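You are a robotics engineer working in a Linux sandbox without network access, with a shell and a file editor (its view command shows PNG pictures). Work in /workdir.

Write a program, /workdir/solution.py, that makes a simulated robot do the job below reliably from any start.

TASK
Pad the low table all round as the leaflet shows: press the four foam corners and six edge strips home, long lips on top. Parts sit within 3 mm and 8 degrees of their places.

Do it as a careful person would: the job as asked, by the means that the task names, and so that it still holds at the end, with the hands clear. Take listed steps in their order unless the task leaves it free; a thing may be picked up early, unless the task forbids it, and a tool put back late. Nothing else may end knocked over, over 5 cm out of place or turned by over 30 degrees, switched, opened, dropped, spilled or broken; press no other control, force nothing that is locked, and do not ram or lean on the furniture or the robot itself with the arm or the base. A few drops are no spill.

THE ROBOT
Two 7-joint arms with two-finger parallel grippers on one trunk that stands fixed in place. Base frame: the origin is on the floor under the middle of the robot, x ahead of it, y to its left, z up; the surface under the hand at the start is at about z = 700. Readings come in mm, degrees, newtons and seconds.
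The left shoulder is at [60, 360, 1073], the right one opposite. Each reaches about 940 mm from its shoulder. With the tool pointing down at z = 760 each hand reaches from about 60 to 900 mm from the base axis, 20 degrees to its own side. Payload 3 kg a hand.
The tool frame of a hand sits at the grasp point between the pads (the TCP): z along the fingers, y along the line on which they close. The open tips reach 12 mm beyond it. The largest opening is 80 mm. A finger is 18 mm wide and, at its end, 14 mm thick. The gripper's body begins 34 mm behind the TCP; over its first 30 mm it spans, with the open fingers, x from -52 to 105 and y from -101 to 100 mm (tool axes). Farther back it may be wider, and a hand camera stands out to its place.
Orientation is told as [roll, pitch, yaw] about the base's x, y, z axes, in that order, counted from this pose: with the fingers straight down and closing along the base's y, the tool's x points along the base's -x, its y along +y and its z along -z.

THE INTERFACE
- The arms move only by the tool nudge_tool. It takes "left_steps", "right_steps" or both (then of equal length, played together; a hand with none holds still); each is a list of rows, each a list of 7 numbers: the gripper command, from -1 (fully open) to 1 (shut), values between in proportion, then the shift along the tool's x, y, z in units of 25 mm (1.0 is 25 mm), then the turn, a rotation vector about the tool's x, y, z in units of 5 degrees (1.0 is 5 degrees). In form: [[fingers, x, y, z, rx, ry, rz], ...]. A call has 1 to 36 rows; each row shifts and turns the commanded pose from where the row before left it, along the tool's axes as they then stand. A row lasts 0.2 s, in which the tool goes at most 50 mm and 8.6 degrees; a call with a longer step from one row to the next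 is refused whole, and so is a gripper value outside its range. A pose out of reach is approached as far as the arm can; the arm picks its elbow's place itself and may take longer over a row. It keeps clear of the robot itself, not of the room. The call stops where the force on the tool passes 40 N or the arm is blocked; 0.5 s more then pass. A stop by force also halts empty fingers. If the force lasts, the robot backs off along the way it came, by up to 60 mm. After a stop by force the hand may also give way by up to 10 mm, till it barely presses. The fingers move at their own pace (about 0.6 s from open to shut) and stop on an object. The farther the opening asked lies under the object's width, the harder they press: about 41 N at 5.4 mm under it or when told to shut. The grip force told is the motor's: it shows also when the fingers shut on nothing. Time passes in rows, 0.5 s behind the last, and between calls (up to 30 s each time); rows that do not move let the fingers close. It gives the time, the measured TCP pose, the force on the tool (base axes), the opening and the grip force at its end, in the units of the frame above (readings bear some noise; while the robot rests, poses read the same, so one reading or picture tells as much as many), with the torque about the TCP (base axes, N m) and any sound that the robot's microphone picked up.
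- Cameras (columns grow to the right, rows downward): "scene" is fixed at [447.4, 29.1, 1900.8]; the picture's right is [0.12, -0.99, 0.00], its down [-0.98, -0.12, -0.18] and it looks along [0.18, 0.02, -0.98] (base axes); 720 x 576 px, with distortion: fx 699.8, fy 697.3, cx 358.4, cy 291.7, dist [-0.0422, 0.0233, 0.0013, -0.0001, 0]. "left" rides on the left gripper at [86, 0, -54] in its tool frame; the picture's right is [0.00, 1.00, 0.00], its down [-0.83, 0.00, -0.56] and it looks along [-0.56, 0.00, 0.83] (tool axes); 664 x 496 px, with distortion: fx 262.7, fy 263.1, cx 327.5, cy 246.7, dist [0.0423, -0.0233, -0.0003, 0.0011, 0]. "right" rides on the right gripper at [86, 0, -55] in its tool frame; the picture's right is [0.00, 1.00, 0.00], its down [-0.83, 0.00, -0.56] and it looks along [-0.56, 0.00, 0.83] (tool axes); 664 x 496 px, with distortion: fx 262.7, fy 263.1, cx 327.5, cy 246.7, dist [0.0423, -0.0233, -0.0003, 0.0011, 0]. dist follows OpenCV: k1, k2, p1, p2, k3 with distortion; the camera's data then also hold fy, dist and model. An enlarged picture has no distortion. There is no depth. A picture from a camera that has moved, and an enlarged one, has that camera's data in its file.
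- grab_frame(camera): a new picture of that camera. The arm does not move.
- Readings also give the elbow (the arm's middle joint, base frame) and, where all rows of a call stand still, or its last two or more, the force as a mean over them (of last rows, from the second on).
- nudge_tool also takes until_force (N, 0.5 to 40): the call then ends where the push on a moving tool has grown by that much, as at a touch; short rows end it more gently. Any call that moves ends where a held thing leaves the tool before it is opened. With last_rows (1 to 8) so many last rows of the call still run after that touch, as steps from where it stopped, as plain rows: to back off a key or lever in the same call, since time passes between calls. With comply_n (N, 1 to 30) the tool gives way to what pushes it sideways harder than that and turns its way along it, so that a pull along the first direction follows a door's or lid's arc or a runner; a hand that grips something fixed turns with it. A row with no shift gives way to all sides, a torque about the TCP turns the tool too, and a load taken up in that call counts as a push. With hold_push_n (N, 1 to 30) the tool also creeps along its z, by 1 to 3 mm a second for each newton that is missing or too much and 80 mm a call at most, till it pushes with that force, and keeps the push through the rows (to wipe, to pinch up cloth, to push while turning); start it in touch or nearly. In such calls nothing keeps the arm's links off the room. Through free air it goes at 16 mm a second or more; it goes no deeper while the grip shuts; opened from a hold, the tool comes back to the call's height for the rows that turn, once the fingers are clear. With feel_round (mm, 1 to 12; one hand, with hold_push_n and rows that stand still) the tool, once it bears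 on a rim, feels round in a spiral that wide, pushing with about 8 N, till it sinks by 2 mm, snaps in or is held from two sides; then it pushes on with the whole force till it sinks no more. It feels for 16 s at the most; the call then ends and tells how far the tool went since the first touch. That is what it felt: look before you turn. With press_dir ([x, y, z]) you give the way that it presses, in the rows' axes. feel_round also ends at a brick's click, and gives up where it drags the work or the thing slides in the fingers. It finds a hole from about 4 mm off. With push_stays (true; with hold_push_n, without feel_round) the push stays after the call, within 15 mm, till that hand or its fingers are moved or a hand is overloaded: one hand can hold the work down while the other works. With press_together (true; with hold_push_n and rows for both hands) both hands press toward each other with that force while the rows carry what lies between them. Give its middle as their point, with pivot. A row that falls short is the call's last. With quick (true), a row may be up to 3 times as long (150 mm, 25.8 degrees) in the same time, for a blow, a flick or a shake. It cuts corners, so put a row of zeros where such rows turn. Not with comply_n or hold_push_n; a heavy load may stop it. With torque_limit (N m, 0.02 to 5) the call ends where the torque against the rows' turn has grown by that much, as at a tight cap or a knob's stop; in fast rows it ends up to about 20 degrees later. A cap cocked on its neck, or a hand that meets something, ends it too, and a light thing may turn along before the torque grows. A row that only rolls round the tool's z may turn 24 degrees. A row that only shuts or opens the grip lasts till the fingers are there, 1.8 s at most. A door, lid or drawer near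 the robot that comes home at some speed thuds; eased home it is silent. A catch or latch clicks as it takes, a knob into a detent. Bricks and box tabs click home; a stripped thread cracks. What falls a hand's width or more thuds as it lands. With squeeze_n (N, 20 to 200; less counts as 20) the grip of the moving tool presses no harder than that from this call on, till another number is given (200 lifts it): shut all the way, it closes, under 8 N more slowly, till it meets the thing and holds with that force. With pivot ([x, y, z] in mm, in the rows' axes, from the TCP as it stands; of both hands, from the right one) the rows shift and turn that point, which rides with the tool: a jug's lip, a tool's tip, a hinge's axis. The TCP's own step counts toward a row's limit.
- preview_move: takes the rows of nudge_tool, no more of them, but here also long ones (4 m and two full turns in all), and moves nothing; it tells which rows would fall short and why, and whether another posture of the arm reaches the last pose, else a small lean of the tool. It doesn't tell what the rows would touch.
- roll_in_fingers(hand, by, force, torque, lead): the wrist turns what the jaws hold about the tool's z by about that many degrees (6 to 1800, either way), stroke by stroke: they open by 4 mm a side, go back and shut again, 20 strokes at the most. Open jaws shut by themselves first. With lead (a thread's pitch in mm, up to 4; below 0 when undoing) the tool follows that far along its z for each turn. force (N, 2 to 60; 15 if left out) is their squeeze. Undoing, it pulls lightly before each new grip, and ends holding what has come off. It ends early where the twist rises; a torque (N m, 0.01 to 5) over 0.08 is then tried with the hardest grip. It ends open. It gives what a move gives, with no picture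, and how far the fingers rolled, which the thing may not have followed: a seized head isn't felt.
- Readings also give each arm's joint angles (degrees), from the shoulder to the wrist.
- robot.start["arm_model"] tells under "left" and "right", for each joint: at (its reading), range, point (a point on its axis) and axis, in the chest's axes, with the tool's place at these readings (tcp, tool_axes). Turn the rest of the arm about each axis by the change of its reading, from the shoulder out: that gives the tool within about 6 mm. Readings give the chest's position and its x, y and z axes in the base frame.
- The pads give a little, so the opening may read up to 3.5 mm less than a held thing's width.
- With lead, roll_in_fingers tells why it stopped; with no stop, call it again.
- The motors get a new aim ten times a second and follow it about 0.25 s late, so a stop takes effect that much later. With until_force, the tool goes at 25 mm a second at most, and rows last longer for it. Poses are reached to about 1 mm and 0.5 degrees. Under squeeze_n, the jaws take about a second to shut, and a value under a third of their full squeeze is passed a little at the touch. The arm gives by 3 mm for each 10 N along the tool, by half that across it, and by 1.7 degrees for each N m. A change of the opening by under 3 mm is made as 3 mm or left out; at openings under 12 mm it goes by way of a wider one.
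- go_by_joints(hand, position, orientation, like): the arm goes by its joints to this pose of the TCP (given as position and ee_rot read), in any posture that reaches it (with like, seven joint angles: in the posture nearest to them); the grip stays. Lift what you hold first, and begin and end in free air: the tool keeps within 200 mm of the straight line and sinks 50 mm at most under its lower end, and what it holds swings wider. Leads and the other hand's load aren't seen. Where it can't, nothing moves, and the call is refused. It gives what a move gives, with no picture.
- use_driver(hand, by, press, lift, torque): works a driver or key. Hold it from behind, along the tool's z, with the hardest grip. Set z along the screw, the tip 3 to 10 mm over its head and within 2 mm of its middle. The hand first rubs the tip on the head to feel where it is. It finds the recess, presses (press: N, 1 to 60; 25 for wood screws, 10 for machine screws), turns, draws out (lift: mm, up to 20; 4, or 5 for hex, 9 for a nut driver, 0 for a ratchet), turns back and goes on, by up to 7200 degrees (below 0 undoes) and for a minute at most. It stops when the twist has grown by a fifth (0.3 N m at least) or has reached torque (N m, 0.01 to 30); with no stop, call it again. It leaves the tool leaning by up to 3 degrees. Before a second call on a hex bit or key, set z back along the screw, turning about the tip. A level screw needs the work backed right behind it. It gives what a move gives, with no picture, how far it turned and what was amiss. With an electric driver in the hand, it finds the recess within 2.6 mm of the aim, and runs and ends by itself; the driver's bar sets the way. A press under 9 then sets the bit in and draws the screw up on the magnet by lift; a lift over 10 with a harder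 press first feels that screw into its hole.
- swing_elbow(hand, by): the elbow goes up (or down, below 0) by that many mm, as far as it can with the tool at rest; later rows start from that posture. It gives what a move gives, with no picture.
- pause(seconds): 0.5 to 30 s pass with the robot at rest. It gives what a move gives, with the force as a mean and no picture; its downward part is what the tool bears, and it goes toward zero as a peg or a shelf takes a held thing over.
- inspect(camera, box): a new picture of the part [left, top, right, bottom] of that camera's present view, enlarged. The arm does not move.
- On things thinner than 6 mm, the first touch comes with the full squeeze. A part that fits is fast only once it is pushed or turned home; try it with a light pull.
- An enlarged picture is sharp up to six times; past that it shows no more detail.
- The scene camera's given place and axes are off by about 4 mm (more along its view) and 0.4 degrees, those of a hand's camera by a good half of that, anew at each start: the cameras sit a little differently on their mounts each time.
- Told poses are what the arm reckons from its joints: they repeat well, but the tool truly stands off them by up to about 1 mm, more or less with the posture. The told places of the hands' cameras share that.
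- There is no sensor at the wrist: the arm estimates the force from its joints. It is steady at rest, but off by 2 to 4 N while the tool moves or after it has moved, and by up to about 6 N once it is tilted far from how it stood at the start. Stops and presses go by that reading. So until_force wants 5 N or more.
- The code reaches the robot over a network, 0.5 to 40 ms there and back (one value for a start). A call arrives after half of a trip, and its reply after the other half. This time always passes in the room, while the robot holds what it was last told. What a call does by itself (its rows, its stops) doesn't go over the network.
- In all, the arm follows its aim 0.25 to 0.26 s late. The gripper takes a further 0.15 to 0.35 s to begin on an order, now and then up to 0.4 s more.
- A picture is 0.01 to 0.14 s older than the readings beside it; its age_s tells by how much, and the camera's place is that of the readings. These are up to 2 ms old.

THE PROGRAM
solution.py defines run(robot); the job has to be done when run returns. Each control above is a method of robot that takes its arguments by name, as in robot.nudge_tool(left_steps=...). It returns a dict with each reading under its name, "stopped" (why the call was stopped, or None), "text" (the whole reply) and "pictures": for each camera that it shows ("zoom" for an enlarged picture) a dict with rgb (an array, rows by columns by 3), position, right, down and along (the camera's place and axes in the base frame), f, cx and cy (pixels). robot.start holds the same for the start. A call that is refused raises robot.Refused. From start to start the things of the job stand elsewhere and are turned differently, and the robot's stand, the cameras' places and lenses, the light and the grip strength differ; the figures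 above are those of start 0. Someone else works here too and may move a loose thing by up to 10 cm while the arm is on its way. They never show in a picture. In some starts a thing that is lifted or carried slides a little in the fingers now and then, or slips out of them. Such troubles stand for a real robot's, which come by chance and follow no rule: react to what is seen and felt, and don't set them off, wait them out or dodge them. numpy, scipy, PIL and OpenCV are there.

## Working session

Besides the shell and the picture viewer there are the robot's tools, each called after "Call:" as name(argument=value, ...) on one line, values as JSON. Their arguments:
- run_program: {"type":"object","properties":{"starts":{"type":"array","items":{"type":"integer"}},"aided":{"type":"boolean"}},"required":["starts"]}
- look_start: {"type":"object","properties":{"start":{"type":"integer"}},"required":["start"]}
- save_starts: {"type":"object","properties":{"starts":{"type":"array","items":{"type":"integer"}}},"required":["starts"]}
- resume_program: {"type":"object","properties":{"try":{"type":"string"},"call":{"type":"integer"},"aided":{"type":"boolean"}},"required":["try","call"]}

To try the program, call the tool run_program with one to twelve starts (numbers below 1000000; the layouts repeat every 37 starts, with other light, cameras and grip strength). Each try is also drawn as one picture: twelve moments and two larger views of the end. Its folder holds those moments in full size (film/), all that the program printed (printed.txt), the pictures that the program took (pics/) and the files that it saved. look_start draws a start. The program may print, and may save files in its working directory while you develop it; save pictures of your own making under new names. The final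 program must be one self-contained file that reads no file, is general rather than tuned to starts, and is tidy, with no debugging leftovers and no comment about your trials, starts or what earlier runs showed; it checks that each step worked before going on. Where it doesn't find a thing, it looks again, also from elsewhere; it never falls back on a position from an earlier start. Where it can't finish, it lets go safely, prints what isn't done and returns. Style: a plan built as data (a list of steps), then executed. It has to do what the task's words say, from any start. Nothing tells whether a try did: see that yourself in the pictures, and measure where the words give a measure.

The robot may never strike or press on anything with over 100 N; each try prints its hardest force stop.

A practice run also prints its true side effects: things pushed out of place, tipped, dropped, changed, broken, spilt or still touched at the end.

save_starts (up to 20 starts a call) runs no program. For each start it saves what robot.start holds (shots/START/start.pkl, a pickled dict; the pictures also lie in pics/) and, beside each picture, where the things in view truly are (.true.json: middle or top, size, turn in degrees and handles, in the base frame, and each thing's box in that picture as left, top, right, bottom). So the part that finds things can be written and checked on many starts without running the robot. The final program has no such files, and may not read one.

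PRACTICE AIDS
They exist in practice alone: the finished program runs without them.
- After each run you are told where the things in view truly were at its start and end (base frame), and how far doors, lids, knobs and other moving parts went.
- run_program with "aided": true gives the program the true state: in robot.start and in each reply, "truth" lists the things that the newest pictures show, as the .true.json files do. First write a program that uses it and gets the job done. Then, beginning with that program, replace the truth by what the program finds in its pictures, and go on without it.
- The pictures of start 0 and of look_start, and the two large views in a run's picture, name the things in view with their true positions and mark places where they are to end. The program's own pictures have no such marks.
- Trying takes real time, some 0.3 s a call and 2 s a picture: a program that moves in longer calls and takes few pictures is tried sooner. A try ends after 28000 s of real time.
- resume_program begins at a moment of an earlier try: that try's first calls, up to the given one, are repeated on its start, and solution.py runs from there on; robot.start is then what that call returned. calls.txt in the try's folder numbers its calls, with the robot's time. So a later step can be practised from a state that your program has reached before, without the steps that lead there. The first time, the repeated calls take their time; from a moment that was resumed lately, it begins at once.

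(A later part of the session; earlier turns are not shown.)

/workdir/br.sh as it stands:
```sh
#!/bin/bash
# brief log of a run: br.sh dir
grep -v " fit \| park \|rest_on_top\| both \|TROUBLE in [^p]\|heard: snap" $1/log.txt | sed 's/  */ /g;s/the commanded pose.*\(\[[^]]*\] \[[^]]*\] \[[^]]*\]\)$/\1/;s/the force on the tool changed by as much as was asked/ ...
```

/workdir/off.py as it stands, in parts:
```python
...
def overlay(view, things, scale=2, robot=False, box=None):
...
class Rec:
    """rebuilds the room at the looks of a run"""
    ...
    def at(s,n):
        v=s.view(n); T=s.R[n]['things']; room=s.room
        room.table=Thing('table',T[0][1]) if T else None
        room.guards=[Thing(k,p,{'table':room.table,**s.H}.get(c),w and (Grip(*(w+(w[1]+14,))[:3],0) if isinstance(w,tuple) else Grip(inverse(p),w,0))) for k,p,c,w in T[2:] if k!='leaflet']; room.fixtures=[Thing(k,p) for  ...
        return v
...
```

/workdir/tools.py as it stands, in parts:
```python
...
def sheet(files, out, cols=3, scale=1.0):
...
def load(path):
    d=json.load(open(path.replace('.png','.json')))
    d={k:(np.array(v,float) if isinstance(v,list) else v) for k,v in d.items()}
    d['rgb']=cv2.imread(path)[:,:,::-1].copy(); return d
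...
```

Call:
run_program(starts=[427,430,439], aided=true)

```text
start 427: the program ran to its end; ended at 1212 s after 796 calls; force stops 0; side effects: none; picture: runs/058_start427/film.png
truly, at the start (base frame, mm): low table middle [688.0, 24.0, 788.0], turned 98.0 degrees; foam corner piece middle [668.0, 305.0, 732.0], turned 41.0 degrees; foam corner piece middle [667.0, -256.0, 732.0], turned 44.0 degrees; foam corner piece middle [667.0, -354.0, 732.0], turned 47.0 degrees; foam corner piece middle [666.0, 399.0, 732.0], turned 50.0 degrees; foam edge strip middle [761.0, 365.0, 732.0], turned -88.0 degrees; foam edge strip middle [761.0, -305.0, 732.0], turned -93.0 degrees; foam edge strip middle [833.0, 365.0, 732.0], turned -91.0 degrees; foam edge strip middle [833.0, -305.0, 732.0], turned -88.0 degrees; foam edge strip middle [905.0, 364.0, 732.0], turned -93.0 degrees; foam edge strip middle [905.0, -305.0, 732.0], turned -91.0 degrees
truly, at the end (base frame, mm): low table middle [529.0, 22.0, 779.0], turned 110.0 degrees; foam corner piece middle [563.0, 228.0, 855.0], turned 155.0 degrees; foam corner piece middle [688.0, -111.0, 857.0], turned 65.0 degrees; foam corner piece middle [483.0, -186.0, 838.0], turned -25.0 degrees; foam corner piece middle [358.0, 152.0, 836.0], turned -115.0 degrees; foam edge strip middle [588.0, -158.0, 847.0], turned 20.0 degrees; foam edge strip middle [436.0, -87.0, 836.0], turned -70.0 degrees; foam edge strip middle [457.0, 199.0, 845.0], turned -160.0 degrees; foam edge strip middle [387.0, 46.0, 835.0], turned -70.0 degrees; foam edge strip middle [659.0, -4.0, 857.0], turned 110.0 degrees; foam edge strip middle [976.0, -279.0, 732.0], turned -91.0 degrees; sponge middle [622.0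, -485.0, 716.0]; spare corner guard middle [659.0, -589.0, 719.0], turned -134.0 degrees; guard tray middle [705.0, -645.0, 717.0], turned -90.0 degrees
truly, parts that move: spray bottle trigger turns from 0 (shut) to 20 (open) degrees: -0 at the start, -0 to -0 on the way, -0 at the end
press on the strip of one short side: the strip is not where it was
press on the other strip of the second long side: no strip can be brought there
press on the other strip of the second long side: no strip can be brought there
press on the other strip of the second long side: no strip can be brought there
press on the other strip of the second long side: no strip can be brought there
press on the other strip of the second long side: no strip can be brought there
press on the other strip of the second long side: no strip can be brought there
press on the other strip of the second long side: no strip can be brought there
press on the other strip of the second long side: no strip can be brought there
press on the other strip of the second long side: no strip can be brought there
press on the other strip of the second long side: no strip can be brought there
press on the other strip of the second long side: no strip can be brought there
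press on the other strip of the second long side: no strip can be brought there
Not done: press on the other strip of the second long side; put the table back; look the padding over; take the hands away

start 430: the program ran to its end; ended at 1648 s after 1102 calls; force stops 0; side effects: none; picture: runs/058_start430/film.png
truly, at the start (base frame, mm): low table middle [660.0, 30.0, 788.0], turned -90.0 degrees; foam corner piece middle [568.0, 305.0, 732.0], turned 41.0 degrees; foam corner piece middle [567.0, -256.0, 732.0], turned 44.0 degrees; foam corner piece middle [567.0, -354.0, 732.0], turned 47.0 degrees; foam corner piece middle [566.0, 399.0, 732.0], turned 50.0 degrees; foam edge strip middle [661.0, 365.0, 732.0], turned -88.0 degrees; foam edge strip middle [661.0, -305.0, 732.0], turned -93.0 degrees; foam edge strip middle [733.0, 365.0, 732.0], turned -91.0 degrees; foam edge strip middle [733.0, -305.0, 732.0], turned -88.0 degrees; foam edge strip middle [805.0, 365.0, 732.0], turned -93.0 degrees; foam edge strip middle [805.0, -305.0, 732.0], turned -91.0 degrees; sponge middle [522.0, -485.0, 716.0]; spare corner guard middle [559.0, -589.0, 719.0], turned -134.0 degrees
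truly, at the end (base frame, mm): low table middle [517.0, 30.0, 781.0], turned -89.0 degrees; foam corner piece middle [616.0, 211.0, 861.0], turned 136.0 degrees; foam corner piece middle [621.0, -149.0, 858.0], turned 46.0 degrees; foam corner piece middle [403.0, -152.0, 835.0], turned -44.0 degrees; foam corner piece middle [398.0, 208.0, 837.0], turned -134.0 degrees; foam edge strip middle [506.0, 220.0, 849.0], turned -179.0 degrees; foam edge strip middle [512.0, -160.0, 846.0], turned 1.0 degrees; foam edge strip middle [390.0, 98.0, 835.0], turned -89.0 degrees; foam edge strip middle [398.0, 104.0, 717.0], turned -52.0 degrees; foam edge strip middle [627.0, 102.0, 861.0], turned 91.0 degrees; foam edge strip middle [629.0, -39.0, 860.0], turned 91.0 degrees; spray bottle trigger middle [784.0, -731.0, 925.0], turned to -0.0 degrees (shut 0.0, open 20.0); sponge middle [522.0, -485.0, 716.0]; spare corner guard middle [559.0, -589.0, 719.0], turned -134.0 degrees; guard tray middle [605.0, -645.0, 717.0], turned -90.0 degrees; spray bottle middle [790.0, -695.0, 835.0], turned 80.0 degrees
truly, parts that move: spray bottle trigger turns from 0 (shut) to 20 (open) degrees: -0 at the start, -0 to -0 on the way, -0 at the end
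the other strip of the first long side: the table has moved
the other strip of the first long side: the table has moved
press on the other strip of the first long side: the strip does not go onto the edge
one strip of the second long side: the strip is not in the fingers
press on one strip of the second long side: the strip has come off the edge
press on the other strip of the second long side: no strip can be brought there
press on the other strip of the second long side: the strip is not where it was
press on the other strip of the second long side: the strip is not where it was
press on the other strip of the second long side: no strip can be brought there
press on the other strip of the second long side: no strip can be brought there
press on the other strip of the second long side: no strip can be brought there
press on the other strip of the second long side: the strip is not where it was
press on the other strip of the second long side: no strip can be brought there
press on the other strip of the second long side: the strip is not where it was
press on the other strip of the second long side: no strip can be brought there
press on the other strip of the second long side: the strip is not where it was
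press on the other strip of the second long side: no strip can be brought there
Not done: press on the other strip of the second long side; put the table back; look the padding over; take the hands away

start 439: the program ran to its end; ended at 2529 s after 1597 calls; force stops 1, the hardest at 40 N; side effects: none; picture: runs/058_start439/film.png
truly, at the start (base frame, mm): low table middle [692.0, 174.0, 788.0], turned -11.0 degrees; foam corner piece middle [618.0, 455.0, 732.0], turned 41.0 degrees; foam corner piece middle [617.0, -106.0, 732.0], turned 44.0 degrees; foam corner piece middle [617.0, -204.0, 732.0], turned 47.0 degrees; foam corner piece middle [616.0, 549.0, 732.0], turned 50.0 degrees; foam edge strip middle [711.0, 515.0, 732.0], turned -88.0 degrees; foam edge strip middle [711.0, -155.0, 732.0], turned -93.0 degrees; foam edge strip middle [783.0, 515.0, 732.0], turned -91.0 degrees; foam edge strip middle [783.0, -155.0, 732.0], turned -88.0 degrees; foam edge strip middle [855.0, 515.0, 732.0], turned -93.0 degrees; foam edge strip middle [855.0, -155.0, 732.0], turned -91.0 degrees; sponge middle [572.0, -335.0, 716.0]; spare corner guard middle [609.0, -439.0, 719.0], turned -134.0 degrees
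truly, at the end (base frame, mm): low table middle [695.0, 174.0, 788.0], turned -11.0 degrees; foam corner piece middle [893.0, 246.0, 855.0], turned 124.0 degrees; foam corner piece middle [540.0, 317.0, 855.0], turned -146.0 degrees; foam corner piece middle [850.0, 31.0, 855.0], turned 34.0 degrees; foam corner piece middle [497.0, 101.0, 855.0], turned -56.0 degrees; foam edge strip middle [881.0, 137.0, 855.0], turned 79.0 degrees; foam edge strip middle [741.0, 43.0, 855.0], turned -11.0 degrees; foam edge strip middle [649.0, 305.0, 855.0], turned 169.0 degrees; foam edge strip middle [602.0, 70.0, 855.0], turned -11.0 degrees; foam edge strip middle [788.0, 277.0, 855.0], turned 169.0 degrees; foam edge strip middle [508.0, 211.0, 855.0], turned -101.0 degrees; spray bottle trigger middle [834.0, -581.0, 925.0], turned to -0.0 degrees (shut 0.0, open 20.0); spare corner guard middle [609.0, -439.0, 719.0], turned -134.0 degrees; guard tray middle [655.0, -495.0, 717.0], turned -90.0 degrees; spare corner guard middle [702.0, -553.0, 719.0], turned 44.0 degrees; sponge middle [572.0, -335.0, 716.0]
truly, parts that move: spray bottle trigger turns from 0 (shut) to 20 (open) degrees: -0 at the start, -0 to -0 on the way, -0 at the end
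one corner of the first long side: the corner is not in the fingers
press on one corner of the first long side: the corner has come off the edge
press on the other corner of the first long side: the corner is not in the fingers
press on one corner of the second long side: stopped in row 4 (left hand): the held thing left the tool; the commanded pose is now the measured one
the strip of one short side: the strip is not in the fingers
press on the strip of one short side: the strip has come off the edge
one strip of the second long side: the strip is not in the fingers
press on one strip of the second long side: the strip has come off the edge
press on the other strip of the second long side: no strip can be brought there
press on the other strip of the second long side: stopped in row 5 (left hand): the force on the tool passed its limit at 40 N (the readings are from after the stop); the commanded pose is now the measured one
press on the other strip of the second long side: the strip is not in the fingers
press on the other strip of the second long side: the strip is not in the fingers
press on the other strip of the second long side: the strip is not in the fingers
```

```bash
cd /workdir; for s in 427 430; do echo == $s; W=150 ./br.sh runs/058_start$s | awk '/pad the other strip second long|pad one strip second long/{p=1} p' | head -48; done
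```

```text
== 427
#654 t=842 pad one strip second long side
 #654 choose left [903.9 364.7 734.7] grip 10 
 #659 examine True err [-0.4 0.5 3. ] dyaw 0.1 tilt 0.8/90 0.99 0.79 0.85 0.85 0.77 0.77 0.77 0.77 0.83 0.76
 #667 close_on short [-0. -0. 0.1] [ 0.2 0.6 -0.5]
 #673 take_places block 2 err [-0.9 0.3 2.8] dyaw 0.4 tilt 5.3/5
#673 t=885 set_down 
 #677 stopped in row 9 (left hand): touch; [] [1.5, -0.9, 0.2] [-2.1, 0.3, -2.9]
 #686 choose left [520.8 21.2 871.6] grip 8 
 #689 examine True err [-1.1 1.2 1. ] dyaw 0.1 tilt 4.7/85 0.99 0.84 0.95 0.89 0.82 0.8 0.62 0.73 0.88 0.77
 #695 close_on short [ 0.1 0.1 -0.2] [-0.2 -0.1 1.8]
 #701 take_places block 2 err [-1. -0.1 2.6] dyaw 0.4 tilt 5.3/5
 #727 line_up aside 0.0
 #744 push_home True past 0.92 F -2.02 [0.9 2.2 5. ] hold [-2.6 -1.1 -1. ] curve -11:4 -9:3 -8:4 -7:4 -4:4 -4:5 -3:5 -1:5 -0:6 1:6 1:6 1:1
 #744 push_on aside 0.0
#750 t=970 pad the other strip second long side
 #750 choose NONE
#750 t=970 move_table 
 TROUBLE in pad no strip can be brought there
#750 t=970 recover
#750 t=970 search
#754 t=995 pad the other strip second long side
 #754 choose NONE
#754 t=995 move_table 
 TROUBLE in pad no strip can be brought there
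#754 t=995 recover
#754 t=995 search
#758 t=1015 pad the other strip second long side
 #758 choose NONE
#758 t=1015 move_table 
 TROUBLE in pad no strip can be brought there
#758 t=1015 recover
#758 t=1015 search
#762 t=1034 pad the other strip second long side
 #762 choose NONE
#762 t=1034 move_table 
 TROUBLE in pad no strip can be brought there
#762 t=1034 recover
#762 t=1034 search
#766 t=1054 pad the other strip second long side
 #766 choose NONE
#766 t=1054 move_table 
 TROUBLE in pad no strip can be brought there
#766 t=1054 recover
#766 t=1054 search
#770 t=1075 pad the other strip second long side
 #770 choose NONE
#770 t=1075 move_table 
 TROUBLE in pad no strip can be brought there
== 430
#753 t=971 pad one strip second long side
 #753 choose right [ 732.9 -306.9 733.4] grip 8 
 #758 examine True err [-0.1 1.1 1.1] dyaw -0.3 tilt 0.4/90 0.99 0.84 0.85 0.87 0.79 0.85 0.72 0.78 0.86 0.82
 #770 close_on short [ 0. 0. -0.] [-2.1 1.1 -0.2]
 #776 take_places block 4 err [1.5 1.5 2.1] dyaw -0.1 tilt 6.1/6
 #795 off_seat [-18.3 1.2 1.6] err [ 2.7 -1.8 0.9] dyaw -0.2 tilt 6.8/6
 #807 off_seat [-18.7 -0.4 2.4] err [2.2 0.7 1.8] dyaw -0.2 tilt 7.2/6
 #808 stopped in row 2 (right hand): the held thing left the tool; [1.3, -1.2, -0.3] [-1.4, 0.2, 0.6] [365.1 100. 853.1]
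 TROUBLE in push_on the strip is not in the fingers
 TROUBLE in pad the strip has come off the edge
#827 t=1064 recover
#829 t=1066 search
#845 t=1100 pad one strip second long side
 #847 by joints [-14.2 -5.2 -1.5 123.4 0. 61.8 -80.8] 1110.0
 #847 choose left [730.2 363.2 738. ] grip 13 
 #850 examine True err [-3.3 -1.4 1.7] dyaw -0.2 tilt 0.6/90 1.0 0.83 0.84 0.84 0.78 0.79 0.78 0.63 0.87 0.78
 #861 close_on short [ 0.1 0.1 -0.3] [ 0.1 -1. 1. ]
 #867 take_places block 5 err [-0.9 -0.7 -0.2] dyaw -0.3 tilt 6.3/6
 #888 line_up aside 0.0
 #894 stopped in row 7 (left hand): touch; [] [-0.8, -1.1, 4.5] [0.2, 0.3, 1.0]
 #919 push_home True past 3.26 F -2.24 [-2.4 -1.9 1.4] hold [5.9 1.9 1.9] curve -10:2 -10:4 -9:6 -7:6 -6:7 -5:4 -4:6 -3:8 -2:10/-0.1 -1:11/-0.1 0:13/-
 #919 push_on aside 0.0
#931 t=1202 pad the other strip second long side
 TROUBLE in pad no strip can be brought there
#931 t=1202 recover
#931 t=1202 search
#939 t=1218 pad the other strip second long side
 #939 choose right [391.8 118.6 863.9] grip 208 RELAY
 TROUBLE in pad the strip is not where it was
#944 t=1234 recover
#944 t=1234 search
#953 t=1259 pad the other strip second long side
 #953 choose right [392.2 118.5 864.7] grip 208 RELAY
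 TROUBLE in pad the strip is not where it was
#958 t=1274 recover
#958 t=1274 search
 #960 by joints [-16.9 -5.3 1.2 123.4 0.1 61.7 -80.8] 1286.6
#976 t=1321 pad the other strip second long side
 TROUBLE in pad no strip can be brought there
#976 t=1321 recover
#976 t=1321 search
#992 t=1361 pad the other strip second long side
 TROUBLE in pad no strip can be brought there
#992 t=1361 recover
#992 t=1361 search
#1008 t=1400 pad the other strip second long side
 TROUBLE in pad no strip can be brought there
#1008 t=1400 recover
```

```bash
cd /workdir && cat src/g_grips.py | sed -n 1,142p; sed -n 1,14p src/h_choices.py; sed -n 60,100p src/h_choices.py
```

```text
# ---------------------------------------------------------------- grips and seats

BEST_LEAN = {"strip": 21, "corner": 10}
WIDEST_GAP = {"strip": 5.0, "corner": 7.5}  # with the fingers higher over the table's top, their hold is too shallow
ROLLS = {"strip": (0, 64, -86, -118, -170), "corner": (0, 180)}  # the ways in which a guard can lie, upright first


@dataclass(eq=False)
class Grip:
    pose: np.ndarray  # of the tool, in the guard's frame
    width: float
    opening: float
    cost: float

    @property
    def squeezed(self):
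        """The opening at which the fingers hold the foam firmly; squashed more, it would jump when it stiffens at its seat."""
        return 0.77 * self.width - 6.3

    def resembles(self, other):
        return gap(self.pose, other.pose)[0] < 25 and abs(self.pose[:3, 1] @ other.pose[:3, 1]) > 0.8


def leg_frame(leg):
    """The frame of a corner's leg, with x towards its end."""
    return shift(CORNER_TIP) @ turn("z", 45 * leg) @ shift(y=-20 * leg)


def grip_along_x(kind, frame, lean, rake, flip, tip, play=14):
    """A grip from above in this frame of the guard; the hand leans against x and is raked sideways.

    The finger on the x side ends at the height tip, or higher where the fingers would come too near the ground.
    """
    across, _, backward = turn("y", -lean)[:3, :3].T
    points = apply(inverse(frame), SOLIDS[kind].points)
    back, front = (points @ across).min(), (points @ across).max()
    tool = turn("y", -lean) @ turn("x", -rake * flip) @ turn("z", 90 * flip) @ FINGERS_DOWN
    tool = shift(*across * (back + front) / 2) @ tool
    opening = min(80.0, front - back + play)
    shut, opened = (apply(tool, finger_shell(width)) for width in (front - back - 6.5, opening))
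    rise = max(tip - shut[shut @ across > (back + front) / 2, 2].min(), points[:, 2].min() + 3 - opened[:, 2].min())
    return frame @ shift(*backward * rise / backward[2]) @ tool, front - back, opening


def grips_on(kind):
    """Grips in which a guard can be pushed home: the finger on the open side stays over the table's top.

    A strip is taken across, a corner between the end of one leg and the back of the other.
    The hand leans outwards, so that the pads face each other through the foam.
    """
    if kind == "strip":
        options = itertools.product((15, 20), (-15, 0, 15, 30), (1, -1), [0])
    else:
        options = itertools.product((9, 12), (-10, 0, 15, 30), (1, -1), (1, -1))
    for lean, rake, flip, leg in options:
        frame, tip, poorly_seen = (leg_frame(leg), 8.3, flip != leg) if leg else (shift(), 7.0, 0.5 * (rake > 0))
        cost = (rake / 30) ** 2 + ((lean - BEST_LEAN[kind]) / 7) ** 2 + poorly_seen
        yield Grip(*grip_along_x(kind, frame, lean, rake, flip, tip), cost)


def holds_on(kind):
    """Grips that only serve to lift a guard which has tipped over, lies in a tight place or far away."""
    if kind == "strip":
        frames = [shift(y=along) @ turn("y", -roll) for roll in ROLLS[kind] for along in (0, -48, 48)]
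    else:
        frames = [leg_frame(leg) @ turn("x", roll) for roll in ROLLS[kind] for leg in (1, -1)]
    for frame in frames:
        upright = frame[2, 2] > 0.9
        leans = (-14, 0, 14, 22, 25) if upright and kind == "strip" else (-14, 0, 14)
        for lean, rake, flip in itertools.product(leans, (-15, 0, 15, 30, 45), (1, -1)):
            tip, play = -5.0 if upright else -12.0, 8 if lean > 20 else 14
            yield Grip(*grip_along_x(kind, frame, lean, rake, flip, tip, play), (rake / 40) ** 2 + (lean / 20) ** 2)


def holds_on_edge():
    """Holds across the two lips of a corner that stands on edge."""
    for leg, along, angle, lean, flip in itertools.product((1, -1), (18, 48), range(0, 360, 30), (0, 16, -16), (1, -1)):
        pose = leg_frame(leg) @ shift(along) @ turn("z", angle) @ turn("y", 90 + lean) @ turn("z", 90 * flip)
        if apply(inverse(pose), SOLIDS["corner"].points)[:, 2].min() > -30:
            yield Grip(pose, FOAM, FOAM + 20, 1 + abs(lean) / 20)


GRIPS = {kind: list(grips_on(kind)) for kind in ROLLS}
HOLDS = {"strip": list(holds_on("strip")), "corner": [*holds_on("corner"), *holds_on_edge()]}


def finger_gap(guard):
    """How far the fingers that hold a guard stay over the table's top when the guard is at its seat."""
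    points = apply(inverse(guard.pose), finger_shell(guard.grip.width))
    if guard.kind == "strip":
        over_top = points[:, 0] > SLOT_END
    else:
        over_top = points[:, 0] - np.abs(points[:, 1]) > CORNER_TIP + 15
    return points[over_top, 2].min(initial=FOAM) - TOP_SIZE[2] / 2


def slid(guard):
    """Whether a guard has sunk or tipped in the fingers so far that it should be taken anew."""
    step = untwist(guard.grip.pose @ guard.pose)
    return step[2] < -6 or np.degrees(np.linalg.norm(step[3:5])) > 10 or not -2.5 < finger_gap(guard) < WIDEST_GAP[guard.kind]


@dataclass(eq=False)
class Block:
    pose: np.ndarray  # of the tool, in the table's frame
    outward: np.ndarray
    opening: float
    cost: float

    def at(self, table, out=0.0, up=0.0):
        return table.pose @ shift(*out * self.outward + up * UP) @ self.pose


@dataclass(eq=False)
class Seat:
    name: str
    kind: str
    pose: np.ndarray  # of the guard, in the table's frame
    neighbour: int = 0  # on which side along the guard's y it has its only neighbour, if it has just one
    earlier: list = None
    blocks: list = None
    tried: list = field(default_factory=list)  # the hands and grips with which guards have been brought to it
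    pressed: bool = False  # whether the guard that hangs there has been pressed in vain

    @property
    def worker(self):
        return self.tried[-1][0]

    def at(self, table, out=0.0, up=0.0):
        return table.pose @ self.pose @ shift(-out, 0, up)

    def come_after(self, earlier):
        """Works out how the table is backed up for this seat when the earlier ones have their guards."""
        across = turn("z", 180) @ self.pose
        if self.kind == "strip":
            across = self.pose @ shift(-2 * self.pose[:3, 3] @ self.pose[:3, 0]) @ turn("z", 180)
        self.earlier = earlier
        self.blocks = blocks_behind(self.kind, across, table_with(Thing("table", shift()), earlier))




# ---------------------------------------------------------------- choosing

OUTSIDE = {"strip": 40.0, "corner": 34.0}  # how far from its seat a guard comes down to the table's height
WAITING = {"strip": 40.0, "corner": -38.0}  # and how far out it waits, high up, for the other hand
HOVER = 80.0
STAND_OFF = 110.0  # how far from a guard the hand waits that is to take it over
OUT_OF_QUESTION = 1e3
RELAY = 4.0  # what it costs to stand a guard on the table's top on the way and take it anew
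WORK_WIDTH = 820.0  # of the free room in front of the leaflet
NEAREST_FOOT = 365.0  # no foot of the table is set down nearer to the robot, where the bench ends




def rate_seat(hand, seat, table, others, blocked=True):
    """For each grip, how hard it is to bring a guard to this seat while the other hand backs the table up."""
    stops = [seat.at(table, *stop) for stop in stops_at(seat)]
    poses = [stop @ grip.pose for stop in stops for grip in GRIPS[seat.kind]]
    things = table_with(table, seat.earlier) + others
    joints, cost = ease(hand, poses, things)
    cost = cost.reshape(len(stops), -1).max(axis=0) + [0.6 * seat.tried.count((hand, grip)) for grip in GRIPS[seat.kind]]
    usable = np.flatnonzero(np.isfinite(cost))
    if blocked and len(usable):
        postures = joints.reshape(len(stops), -1, 7)[::2, usable].reshape(-1, 7)
        blocks = rate_blocks(hand.body.other(hand), seat.blocks, postures, table, things, 20)
        cost[usable] += blocks.reshape(2, len(usable), -1).max(axis=0).min(axis=1) / 2
    return cost


def rate_pick(hand, guard, things, grips=None):
    """For each grip, how hard it is to take this guard from where it lies."""
    grips = grips or GRIPS[guard.kind]
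    things = [thing for thing in things if thing is not guard]
    lifted = spread_over([raised(guard.pose, height) for height in range(50, 160, 10)], guard.solid.points)
    tools = guard.pose @ np.array([grip.pose for grip in grips])
    usable = (tools[:, 2, 2] < -0.65) & (room_for(lifted, things).min() > 6)
    misses = np.array([sum(grip.resembles(missed) for missed in guard.missed) for grip in grips])
    usable &= misses < 2
    cost = np.where(usable, [grip.cost for grip in grips] + 2 * misses, np.inf)
    if usable.any():
        poses = [raised(tool, height) for tool in tools[usable] for height in (0, 45, 90, 135)]
        opening = np.median([grip.opening for grip, use in zip(grips, usable) if use])
        cost[usable] += ease(hand, poses, things + [floor_under(guard)], opening)[1].reshape(-1, 4).max(axis=1)
    return cost


def spots_on(table, kind, things):
    """Free places in which a guard can stand upright on the table's top, those near the middle first."""
    places = [(0, 0), (-75, 0), (75, 0), *itertools.product((0, -70, 70), (-50, 50)), (-120, 0), (120, 0)]
    spots = np.array([table.pose @ shift(x, y, (TOP_SIZE[2] + FOAM) / 2) @ turn("z", yaw)
                      for x, y in places for yaw in range(0, 360, 30 if kind == "strip" else 45)])
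    points = spread_over(spots, SOLIDS[kind].points)
    inside = (np.abs(apply(inverse(table.pose), points)[..., :2]) < TOP_SIZE[:2] / 2 - 30).all(axis=(1, 2))
```

```bash
cd /workdir && awk '/^#753 /{p=1} /^#845 /{p=0} p' runs/058_start430/log.txt | sed 's/  */ /g' | cut -c1-200; echo; grep -n "table has moved" -B5 runs/058_start430/log.txt | sed 's/  */ /g' | cut -c1-200 | head -30
```

```text
#753 t=971 pad one strip of the second long side
 #753 choose right [ 732.9 -306.9 733.4] grip 8 
 #758 examine True err [-0.1 1.1 1.1] dyaw -0.3 tilt 0.4/90 0.99 0.84 0.85 0.87 0.79 0.85 0.72 0.78 0.86 0.82
 #761 fit strip None ok 0.94 202 moved [ 2. -2.6 -0.4 0.2 0.1 -0. ] err [ 1.9 -1.5 0.7] dyaw -0.3 tilt 0.6/90 
 #770 close_on short [ 0. 0. -0.] [-2.1 1.1 -0.2]
 #776 fit strip right ok 1.00 96 moved [ 1.7 1.7 -1.1 0.2 0.9 0.5] err [ 3.1 0.4 -0.2] dyaw -0.6 tilt 5.6/95 open 25.5 9.6N gap 3.7
 #776 fit table None ok 0.69 436 moved [ 2.8 1.9 2. 0.6 -0.2 0.1] err [1.5 1.5 2.1] dyaw -0.1 tilt 6.1/6 
 #776 take_places block 4 err [1.5 1.5 2.1] dyaw -0.1 tilt 6.1/6
 #782 fit strip right ok 0.97 115 moved [-0.3 -0.1 0.5 0.1 2.7 0.1] err [ 3.8 0.4 -0.2] dyaw -0.1 tilt 3.6/96 open 25.5 9.9N gap 4.0
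 #782 fit table None ok 0.71 65 moved [-0.5 -3.1 -1.1 -0.3 0.1 -0.2] err [ 0.9 -1.9 0.9] dyaw -0.3 tilt 6.5/6 
 #785 fit strip right ok 0.93 104 moved [ 0.2 -0.6 -0.1 0.1 0.3 -0.1] err [ 3.6 -0.2 -0.2] dyaw -0.5 tilt 6.2/99 open 25.5 10.1N gap 4.2
 #785 fit table None ok 0.69 106 moved [ 1.3 -0.4 -0.4 -0.2 -0. 0. ] err [ 2.2 -2.5 0.5] dyaw -0.3 tilt 6.6/6 
 #789 fit strip right ok 1.00 100 moved [-1. -0.6 0.6 -0.7 -3.9 -0.3] err [ 2.7 -0.9 0.4] dyaw 0.1 tilt 10.5/101 open 35.8 20.9N gap 2.4
 #789 fit table None ok 0.65 115 moved [ 0.5 -0.1 0.1 -0.1 -0.1 0. ] err [ 2.7 -2.7 0.6] dyaw -0.3 tilt 6.7/6 
 #795 fit strip right ok 0.98 123 moved [ 0.3 0.4 -1.2 2.6 -10.1 3.1] err [ 2.3 -1.3 0.1] dyaw -0.7 tilt 17.0/106 open 34.2 21.5N gap 0.8
 #795 fit table None ok 0.58 115 moved [-0.1 -0. 0.2 -0.1 -0.1 0.1] err [ 2.7 -1.8 0.9] dyaw -0.2 tilt 6.8/6 
 #795 off_seat [-18.3 1.2 1.6] err [ 2.7 -1.8 0.9] dyaw -0.2 tilt 6.8/6
 #801 fit strip right ok 0.99 124 moved [ 0.3 1.5 0.2 4.2 -4.7 -0.3] err [ 2.1 -1.4 1.6] dyaw -0.2 tilt 12.6/103 open 32.8 20.7N gap -0.3
 #801 fit table None ok 0.58 131 moved [-0.2 -0. 0.3 -0.2 -0. 0. ] err [ 2.5 -3.1 1. ] dyaw -0.2 tilt 7.0/6 
 #807 fit strip right ok 0.95 120 moved [-0.2 0.4 0.1 3.1 -1.6 1. ] err [ 2. -1.2 2.1] dyaw -0.7 tilt 9.4/103 open 31.9 21.0N gap -0.4
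 #807 fit table None ok 0.57 140 moved [-0.3 -0. 0.3 -0.2 0. -0. ] err [2.2 0.7 1.8] dyaw -0.2 tilt 7.2/6 
 #807 off_seat [-18.7 -0.4 2.4] err [2.2 0.7 1.8] dyaw -0.2 tilt 7.2/6
 #808 stopped in row 2 (right hand): the held thing left the tool; the commanded pose is now the measured one [] [1.3, -1.2, -0.3] [-1.4, 0.2, 0.6] [365.1 100. 853.1]
 TROUBLE in line_up the strip is not in the fingers
 TROUBLE in push_on the strip is not in the fingers
 #827 fit strip table FAIL 0.13 17 moved [0. 0. 0. 0. 0. 0.] err [-13.1 -3.8 122.5] dyaw -39.2 tilt 7.8/152 
 TROUBLE in pad the strip has come off the edge
#827 t=1064 recover
#829 t=1066 search
 #833 fit table None ok 0.95 486 moved [-3. -0.1 -3.6 1.8 0.5 0.7] err [-1.4 -0.3 -2.1] dyaw -0.6 tilt 5.4/6 
 #833 fit strip None ok 0.98 47 moved [ 0.5 0.1 -0.1 -0. -0. 0.1] err [ 2.9 -1.7 0.4] dyaw -0.2 tilt 0.1/90 
 #833 fit strip table FAIL 0.00 0 moved [0. 0. 0. 0. 0. 0.] err [ 2. -5.4 118. ] dyaw -37.6 tilt 5.4/152 
 #837 fit table None ok 0.79 589 moved [ 0.7 -0.2 1.5 -0.4 -0.8 -0.1] err [ 0.2 -1. -0.6] dyaw -0.5 tilt 5.8/6 
 #837 fit strip None ok 0.79 70 moved [-5.9 -0.2 1.6 -0.1 -0.1 0.1] err [-3. -1.9 2. ] dyaw -0.2 tilt 0.3/90 
 #837 fit strip table FAIL 0.01 1 moved [0. 0. 0. 0. 0. 0.] err [ 3.1 -3. 119.7] dyaw -37.5 tilt 5.8/152 
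 #841 fit table None ok 0.75 920 moved [-1.4 0.4 -0.8 0.5 0.6 0.3] err [-1.9 -0.1 -1.4] dyaw -0.3 tilt 5.3/6 
 #841 fit strip None ok 0.79 105 moved [ 0.2 0.2 2.9 0. -0.1 0.1] err [-2.8 -1.7 5. ] dyaw -0.1 tilt 0.4/90 
 #841 fit strip table FAIL 0.00 0 moved [0. 0. 0. 0. 0. 0.] err [ 1.4 -6.4 119.1] dyaw -37.3 tilt 5.3/152 
 #845 fit table None ok 0.73 1225 moved [ 0.1 0.1 1. -0.6 -0.2 -0. ] err [-1.5 -0.7 -0.3] dyaw -0.3 tilt 5.9/6 
 #845 fit strip None ok 0.83 157 moved [ 0. -0.2 1. -0.1 -0.2 0.2] err [-2.7 -1.9 6. ] dyaw 0.0 tilt 0.6/90 
 #845 fit strip table FAIL 0.01 2 moved [0. 0. 0. 0. 0. 0.] err [ 2.6 -5.7 119.1] dyaw -37.3 tilt 5.9/152 

117- #303 off_seat [-39.8 -7. -9.4] err [4.3 0.7 5.7] dyaw -1.6 tilt 4.8/6
118- #311 fit strip right ok 0.98 102 moved [ 0.1 0.2 -0.1 -0. -0.2 0. ] err [-1.8 1.3 1. ] dyaw -0.6 tilt 4.2/86 open 33.6 20.9N gap -1.4
119- #311 fit table None ok 0.54 65 moved [ 0. -0. -0.2 0. 0. -0.1] err [5.2 2.8 5.6] dyaw -0.6 tilt 4.7/6 
120- #317 fit strip right ok 0.94 103 moved [-0. 0.1 -0.4 0. -0. -0.1] err [-2.3 1.9 1.1] dyaw -0.1 tilt 4.6/86 open 33.6 21.2N gap -1.0
121- #317 fit table None FAIL 0.45 85 moved [0. 0. 0. 0. 0. 0.] err [5.2 2.8 5.6] dyaw -0.6 tilt 4.7/6 
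122: TROUBLE in line_up the table has moved
123: TROUBLE in push_on the table has moved
--
129- #324 fit strip right ok 0.95 107 moved [-0.3 -0.2 -0.1 0. -0.2 0. ] err [-1.7 1.2 0.9] dyaw -0.1 tilt 4.7/86 open 33.6 21.1N gap -1.1
130- #324 fit table None ok 0.76 166 moved [ 0.4 -0.7 1.6 -0. -0.4 -0.2] err [10.4 -3.2 17.3] dyaw -1.7 tilt 6.4/6 
131- #324 off_seat [-39.8 1.5 -5.4] err [10.4 -3.2 17.3] dyaw -1.7 tilt 6.4/6
132- #332 fit strip right ok 0.99 110 moved [ 0.3 0.2 0.3 0. -0.1 -0. ] err [-2.5 1.2 1.3] dyaw -0.5 tilt 6.4/86 open 33.6 21.0N gap -1.4
133- #332 fit table None FAIL 0.42 52 moved [0. 0. 0. 0. 0. 0.] err [10.3 -1.2 17.5] dyaw -2.7 tilt 6.4/6 
134: TROUBLE in line_up the table has moved
135: TROUBLE in push_on the table has moved
```

```bash
cd /workdir && cat src/i_room.py | sed -n 8,64p; cat src/ee_search.py | sed -n 1,50p
```

```text
class Room:
    def __init__(self, body):
        self.body = body
        self.cameras = {hand: Camera() for hand in body.hands}
        self.table = None
        self.guards = []
        self.fixtures = []

    @property
    def things(self):
        return [self.table, Thing("legs", shift(), self.table), *self.fixtures, *self.guards] if self.table else []

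    def carried_by(self, carrier):
        return [guard for guard in self.guards if guard.carrier is carrier]

    def missing(self, kind):
        return WANTED[kind] - sum(guard.kind == kind for guard in self.guards)

    def levelled(self, pose):
        """The pose of a guard that stands upright in the same place."""
        support = self.table.pose if on_top(self.table, pose) else shift()
        pose = inverse(support) @ pose
        return support @ shift(*pose[:3, 3]) @ turn("z", heading(pose[:, 1]) - 90)

    def look(self, hand):
        picture = self.body.call("grab_frame", camera=hand.name)["pictures"][hand.name]
        return View(picture, self.cameras[hand], self.body.hands, hand)

    def refit(self, thing, views, doubt, reaches=(12, 6, 3, 2), focus=None):
        """Corrects the thing's pose by the pictures; leaves it and tells so if they do not show it there."""
        before = thing.pose
        share, count = fit({thing: doubt}, views, self.things, reaches, focus)
        if share < 0.5 or count < 20:
            thing.pose = before
            return False
        return True

    def in_sight(self, thing, views):
        """Whether enough of the thing's outline would show in these pictures to tell if it is there."""
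        return sum(len(view.outline(thing, self.things)[0]) for view in views) >= 50

    def find_table(self, views):
        known = self.table is not None
        self.table = self.table or Thing("table", shift(z=BENCH + TABLE_HEIGHT))
        if known and self.refit(self.table, views, (10, 10, 5, 3, 3, 5), (20, 10, 5, 3, 2)):
            return True
        before = self.table.pose
        plane = plane_over(shift(), before[2, 3])
        for pose in itertools.islice(matches(from_above(views, "yellow", plane, []), self.table.solid, plane), 3):
            self.table.pose = pose @ turn("z", 180 * (pose[:3, 0] @ before[:3, 0] < 0))
            if self.refit(self.table, views, (30, 30, 20, 8, 8, 8), (25, 12, 6, 3, 2)):
                return True
        self.table.pose = before
        self.table = self.table if known else None
        return False



# ---------------------------------------------------------------- searching

CELL = 4.0
CELLS = np.stack(np.meshgrid(np.arange(220, 1040, CELL), np.arange(-680, 760, CELL), indexing="ij"), axis=-1)


def plane_over(pose, height):
    """The cells of the map, on the plane that lies at this height in the pose's frame."""
    return np.dstack([CELLS, pose[2, 3] + (height - (CELLS - pose[:2, 3]) @ pose[:2, 2]) / pose[2, 2]])


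def from_above(views, colour, plane, things):
    """A map of the plane: 1 where the pictures show the colour, -1 where they do not, 0 where it is hidden."""
    cells = plane.reshape(-1, 3)
    margins = np.array([20 * (thing.colour == colour) for thing in things] + [0])
    votes, voters = np.zeros(len(cells)), np.zeros(len(cells))
    for view in views:
        seen = apply(inverse(view.pose), cells)
        pixels = view.pixels(seen)
        shown = np.flatnonzero(view.inside(pixels) & (seen[:, 2] > 50))
        shown = shown[view.robot_depth(view.rays(pixels[shown])) > seen[shown, 2]]
        if things:
            depth, first, _ = view.render(pixels[shown], things)
            shown = shown[depth > seen[shown, 2] + margins[first]]
        weight = 1 / seen[shown, 2] ** 2
        votes[shown] += weight * (2 * view.read(view.colours[colour], pixels[shown]) - 1)
        voters[shown] += weight
    return np.float32(votes / np.maximum(voters, 1e-12)).reshape(CELLS.shape[:2])


def matches(chart, solid, plane):
    """The places on the map where the solid's outline from above fits, the best first."""
    size = int(np.linalg.norm(solid.high) / CELL) + 7
    cells = CELL * np.mgrid[-size:size + 1, -size:size + 1].reshape(2, -1).T
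    yaws = np.arange(0, 360, 240 / size)
    scores = []
    for yaw in yaws:
        depth = cast(solid, shift(z=1e4) @ turn("z", yaw), np.c_[cells / 1e4, np.ones(len(cells))])[0]
        inside = np.float32(np.isfinite(depth)).reshape(2 * size + 1, -1)
        around = cv2.dilate(inside, np.ones((11, 11))) - cv2.dilate(inside, np.ones((5, 5)))
        scores.append(cv2.filter2D(chart, -1, 0.6 * inside / inside.sum() - 0.4 * around / around.sum()))
    yaws, scores = yaws[np.argmax(scores, axis=0)], np.max(scores, axis=0)
    while scores.max() > 0.4:
        spot = np.unravel_index(scores.argmax(), scores.shape)
        yield shift(*plane[spot]) @ turn("z", yaws[spot])
        scores[np.linalg.norm(CELLS - CELLS[spot], axis=2) < 32] = 0
```

```bash
cd /workdir && sed -n 92,118p runs/058_start430/log.txt | sed 's/  */ /g' | cut -c1-170; cat > t84.py <<'E'
from off import *
import sys
R = Rec(sys.argv[1]); ims = []
for n in map(int, sys.argv[2:]):
    v = R.at(n); ims.append(overlay(v, R.room.things, scale=1))
sheet(ims, 'o1.png', cols=3, scale=0.8)
E
python3 - <<'E'
import pickle
print([(r['n'], r['hand'][0]) for r in pickle.load(open('/workdir/runs/058_start430/rec.pkl','rb')) if 262 < r['n'] < 335])
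E
grep -n "^def fit" -A52 src/e_sight.py | cut -d- -f2-
```

```text
 #249 fit table None ok 0.72 223 moved [ -0.7 2.8 -11. 2.5 0.2 0.5] err [-1. 7. -8.6] dyaw 0.2 tilt 2.9/5 
 #249 take_places block 5 err [-1. 7. -8.6] dyaw 0.2 tilt 2.9/5
 #255 fit strip right ok 0.95 108 moved [ 0.6 -0.1 -0.5 0.1 -1. -0.1] err [-2.1 0.9 -0.4] dyaw -0.7 tilt 1.7/85 open 25.2 9.7N gap -0.3
 #255 fit table None ok 0.67 87 moved [-0.8 -2.2 1.7 -0.5 0.6 0.3] err [-2.3 4.4 -6.9] dyaw 0.4 tilt 3.5/5 
 #261 fit strip right ok 0.94 119 moved [-0.3 0.1 0.2 0. -0.2 -0. ] err [-1.8 2. -0.9] dyaw -0.3 tilt 3.3/83 open 25.2 9.4N gap -0.6
 #261 fit table None ok 0.92 179 moved [-1.7 -2.3 3.5 -0.8 1. 0.1] err [-5.1 1.1 -3.4] dyaw 0.4 tilt 4.6/5 
 #264 fit strip right ok 0.94 102 moved [-0.1 -0.4 -0.1 0.2 0.6 -0.1] err [-1.8 1.6 -0.9] dyaw -0.8 tilt 5.2/82 open 24.9 8.8N gap -0.3
 #264 fit table None ok 0.67 184 moved [-0.3 -0.3 0.5 -0.1 0.1 0.1] err [-4.6 -3.3 -3.1] dyaw 0.5 tilt 4.7/6 
 #265 stopped in row 3 (right hand): the force on the tool changed by as much as was asked; the commanded pose now l [] [-2.9, 0.2, 3.2] [0.1, -0.7, 1.6]
 #266 fit strip right ok 0.95 105 moved [-0.4 0.4 -0.4 -0. 0.1 0.1] err [-2.5 1.3 -1.4] dyaw -0.3 tilt 5.0/82 open 24.9 9.7N gap 0.1
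 #266 fit table None ok 0.52 181 moved [-0. -0.1 0.2 -0. -0. -0. ] err [-3.6 -6.4 -3.1] dyaw 0.5 tilt 4.7/6 
 #266 line_up aside 0.0
 #267 stopped in row 9 (right hand): the force on the tool changed by as much as was asked; the commanded pose now l [] [0.7, 0.2, 1.0] [2.3, 0.3, 1.4]
 #273 rest_on_top dz -3.89 [ 0.4 1.3 -0.9]
 #274 stopped in row 7 (right hand): the force on the tool changed by as much as was asked; the commanded pose now l [] [-2.8, -1.4, 0.9] [1.7, -0.5, 2.3]
 #296 push_home False past -22.96 F -3.43 [ 3.4 -2.1 0.9] hold [-6.5 0.2 1.2] curve -21:2 -20:3 -20:7 -19:10/0.1 -18:10/0.1 -17:14/0.1 -17:14/0.1 -16:16/0.1 -15:17/0.0 -1
 #296 push_on aside 0.0
 #300 fit strip right ok 0.93 111 moved [ 0.7 0.5 1.9 -0.1 -0.4 -0. ] err [-2. 1.8 0.7] dyaw -0.5 tilt 4.5/86 open 33.6 21.8N gap -1.9
 #300 fit table None FAIL 0.23 42 moved [0. 0. 0. 0. 0. 0.] err [ -1.7 -16.4 -3.8] dyaw 0.5 tilt 4.7/6 
 #300 fit table None ok 0.88 194 moved [-3.9 0. 7.6 -4.3 -2.5 -0.3] err [4.1 0.7 5. ] dyaw -1.6 tilt 5.0/6 
 #300 off_seat [-41.4 -6.5 -9.3] err [4.1 0.7 5. ] dyaw -1.6 tilt 5.0/6
 #300 off_seat [-41.4 -6.5 -9.3] err [4.1 0.7 5. ] dyaw -1.6 tilt 5.0/6
#300 t=435 draw_back the other strip of the first long side
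 #303 fit strip right ok 0.95 119 moved [-0.4 -0.5 -0.4 0.2 0.2 -0. ] err [-1.8 2. 0.6] dyaw -0.5 tilt 4.8/86 open 33.6 21.0N gap -1.5
 #303 fit table None ok 0.83 176 moved [ 0.2 -0.4 0.7 0.3 0. 0. ] err [4.3 0.7 5.7] dyaw -1.6 tilt 4.8/6 
 #303 off_seat [-39.8 -7. -9.4] err [4.3 0.7 5.7] dyaw -1.6 tilt 4.8/6
 #311 fit strip right ok 0.98 102 moved [ 0.1 0.2 -0.1 -0. -0.2 0. ] err [-1.8 1.3 1. ] dyaw -0.6 tilt 4.2/86 open 33.6 20.9N gap -1.4
[(264, 'r'), (266, 'r'), (299, 'l'), (300, 'r'), (302, 'l'), (303, 'r'), (311, 'r'), (317, 'r'), (320, 'l'), (321, 'r'), (323, 'l'), (324, 'r'), (332, 'r')]
181:def fit(doubts, views, things, reaches=(12, 6, 3, 2), focus=None):
    """Moves things and camera mounts until the outlines lie on the pictures' edges, above all near the focus.

    doubts gives, for each that may move, how far it may be off along and about its own axes.
    Returns the share of the outlines that then fit, and how many points that are.
    """
    free = list(doubts)
    first = [item.pose for item in free]
    weights = np.concatenate([1 / np.r_[doubt[:3], np.radians(doubt[3:])] for doubt in doubts.values()])
    moving = [thing for thing in things if thing.colour and (thing in doubts or thing.carrier in doubts)]
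    for reach in reaches:
        edges = [(view, thing, *match_edges(view, thing, things, reach, focus)) for view in views for thing in moving]
        for _ in range(3):
            rows = [np.diag(weights)]
            errors = [weights * np.concatenate([untwist(inverse(a) @ item.pose) for a, item in zip(first, free)])]
            good = 0
            for view, thing, points, across, lines, counts, _ in edges:
                seen = apply(view.frame_of(thing), points)
                error = (view.pixels(seen) * across).sum(axis=1) - lines
                slope = pixel_slope(view, seen, across)
                row = np.zeros((len(points), len(weights)))
                for k, item in enumerate(free):
                    if item in (thing, thing.carrier, view.camera):
                        frame, sign = (shift(), -1) if item is view.camera else (view.frame_of(item), 1)
                        local = sign * slope @ frame[:3, :3]
                        row[:, 6 * k:6 * k + 6] = np.c_[local, np.cross(apply(inverse(frame), seen), local)]
                trust = 0.5 * counts / np.sqrt(1 + (3 * error / reach) ** 2)
                rows.append(row * trust[:, None])
                errors.append(error * trust)
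                good += counts @ (np.abs(error) < np.maximum(1.2, 0.7 * view.focal[0] / seen[:, 2]))
            step = np.linalg.lstsq(np.vstack(rows), -np.concatenate(errors), rcond=None)[0]
            for k, item in enumerate(free):
                item.pose = item.pose @ twist(step[6 * k:6 * k + 6])
    return good / max(sum(each[-1] for each in edges), 1), int(good)


# Straight pieces of the outline of a wide open finger, on the face that the camera sees (tool y, z).
FINGER_OUTLINE = [((44.0, 9.2), (52.5, 9.2)), ((54.5, 7.0), (54.5, -4.5)), ((56.8, -8.4), (66.0, -21.4))]


def align_camera(view):
    """Finds where a hand's camera sits from the open fingers against the table's top; tells whether they fit."""
    ends = np.array([[(9.0, side * y, z) for y, z in line] for line in FINGER_OUTLINE for side in (1, -1)])
    points = np.linspace(ends[:, 0], ends[:, 1], 10).reshape(-1, 3)
    inward = np.cross(np.tile(unit(ends[:, 1] - ends[:, 0]), (10, 1)), (1, 0, 0)) * np.sign(points[:, 1:2])
    view.colours["backdrop"] = view.colours["yellow"] ** 2  # the fingers may take on some of the top's colour
    for reach in (18, 18, 8, 3, 2):
        tool = inverse(view.pose) @ view.tools[view.owner]
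        seen = apply(tool, points)
        pixels = view.pixels(seen)
        along = unit(view.pixels(apply(tool, points + 0.1 * np.cross(inward, (1, 0, 0)))) - pixels)
        across = along @ [[0, 1], [-1, 0]]
        across *= np.sign(((view.pixels(apply(tool, points + 0.1 * inward)) - pixels) * across).sum(axis=1))[:, None]
```

```bash
cd /workdir && sed -n 78,92p runs/058_start430/log.txt | sed 's/  */ /g' | cut -c1-150 | grep "table\|pad"; python3 t84.py runs/058_start430 248 249 255 299 300 311
```

```text
 #228 fit table None ok 0.51 293 moved [-0.5 0.8 0.9 0. 0.4 0.9] err [-0.1 1.7 2.6] dyaw -0.3 tilt 5.4/5 
#228 t=340 pad the other strip of the first long side
 #249 fit table None ok 0.72 223 moved [ -0.7 2.8 -11. 2.5 0.2 0.5] err [-1. 7. -8.6] dyaw 0.2 tilt 2.9/5 
```

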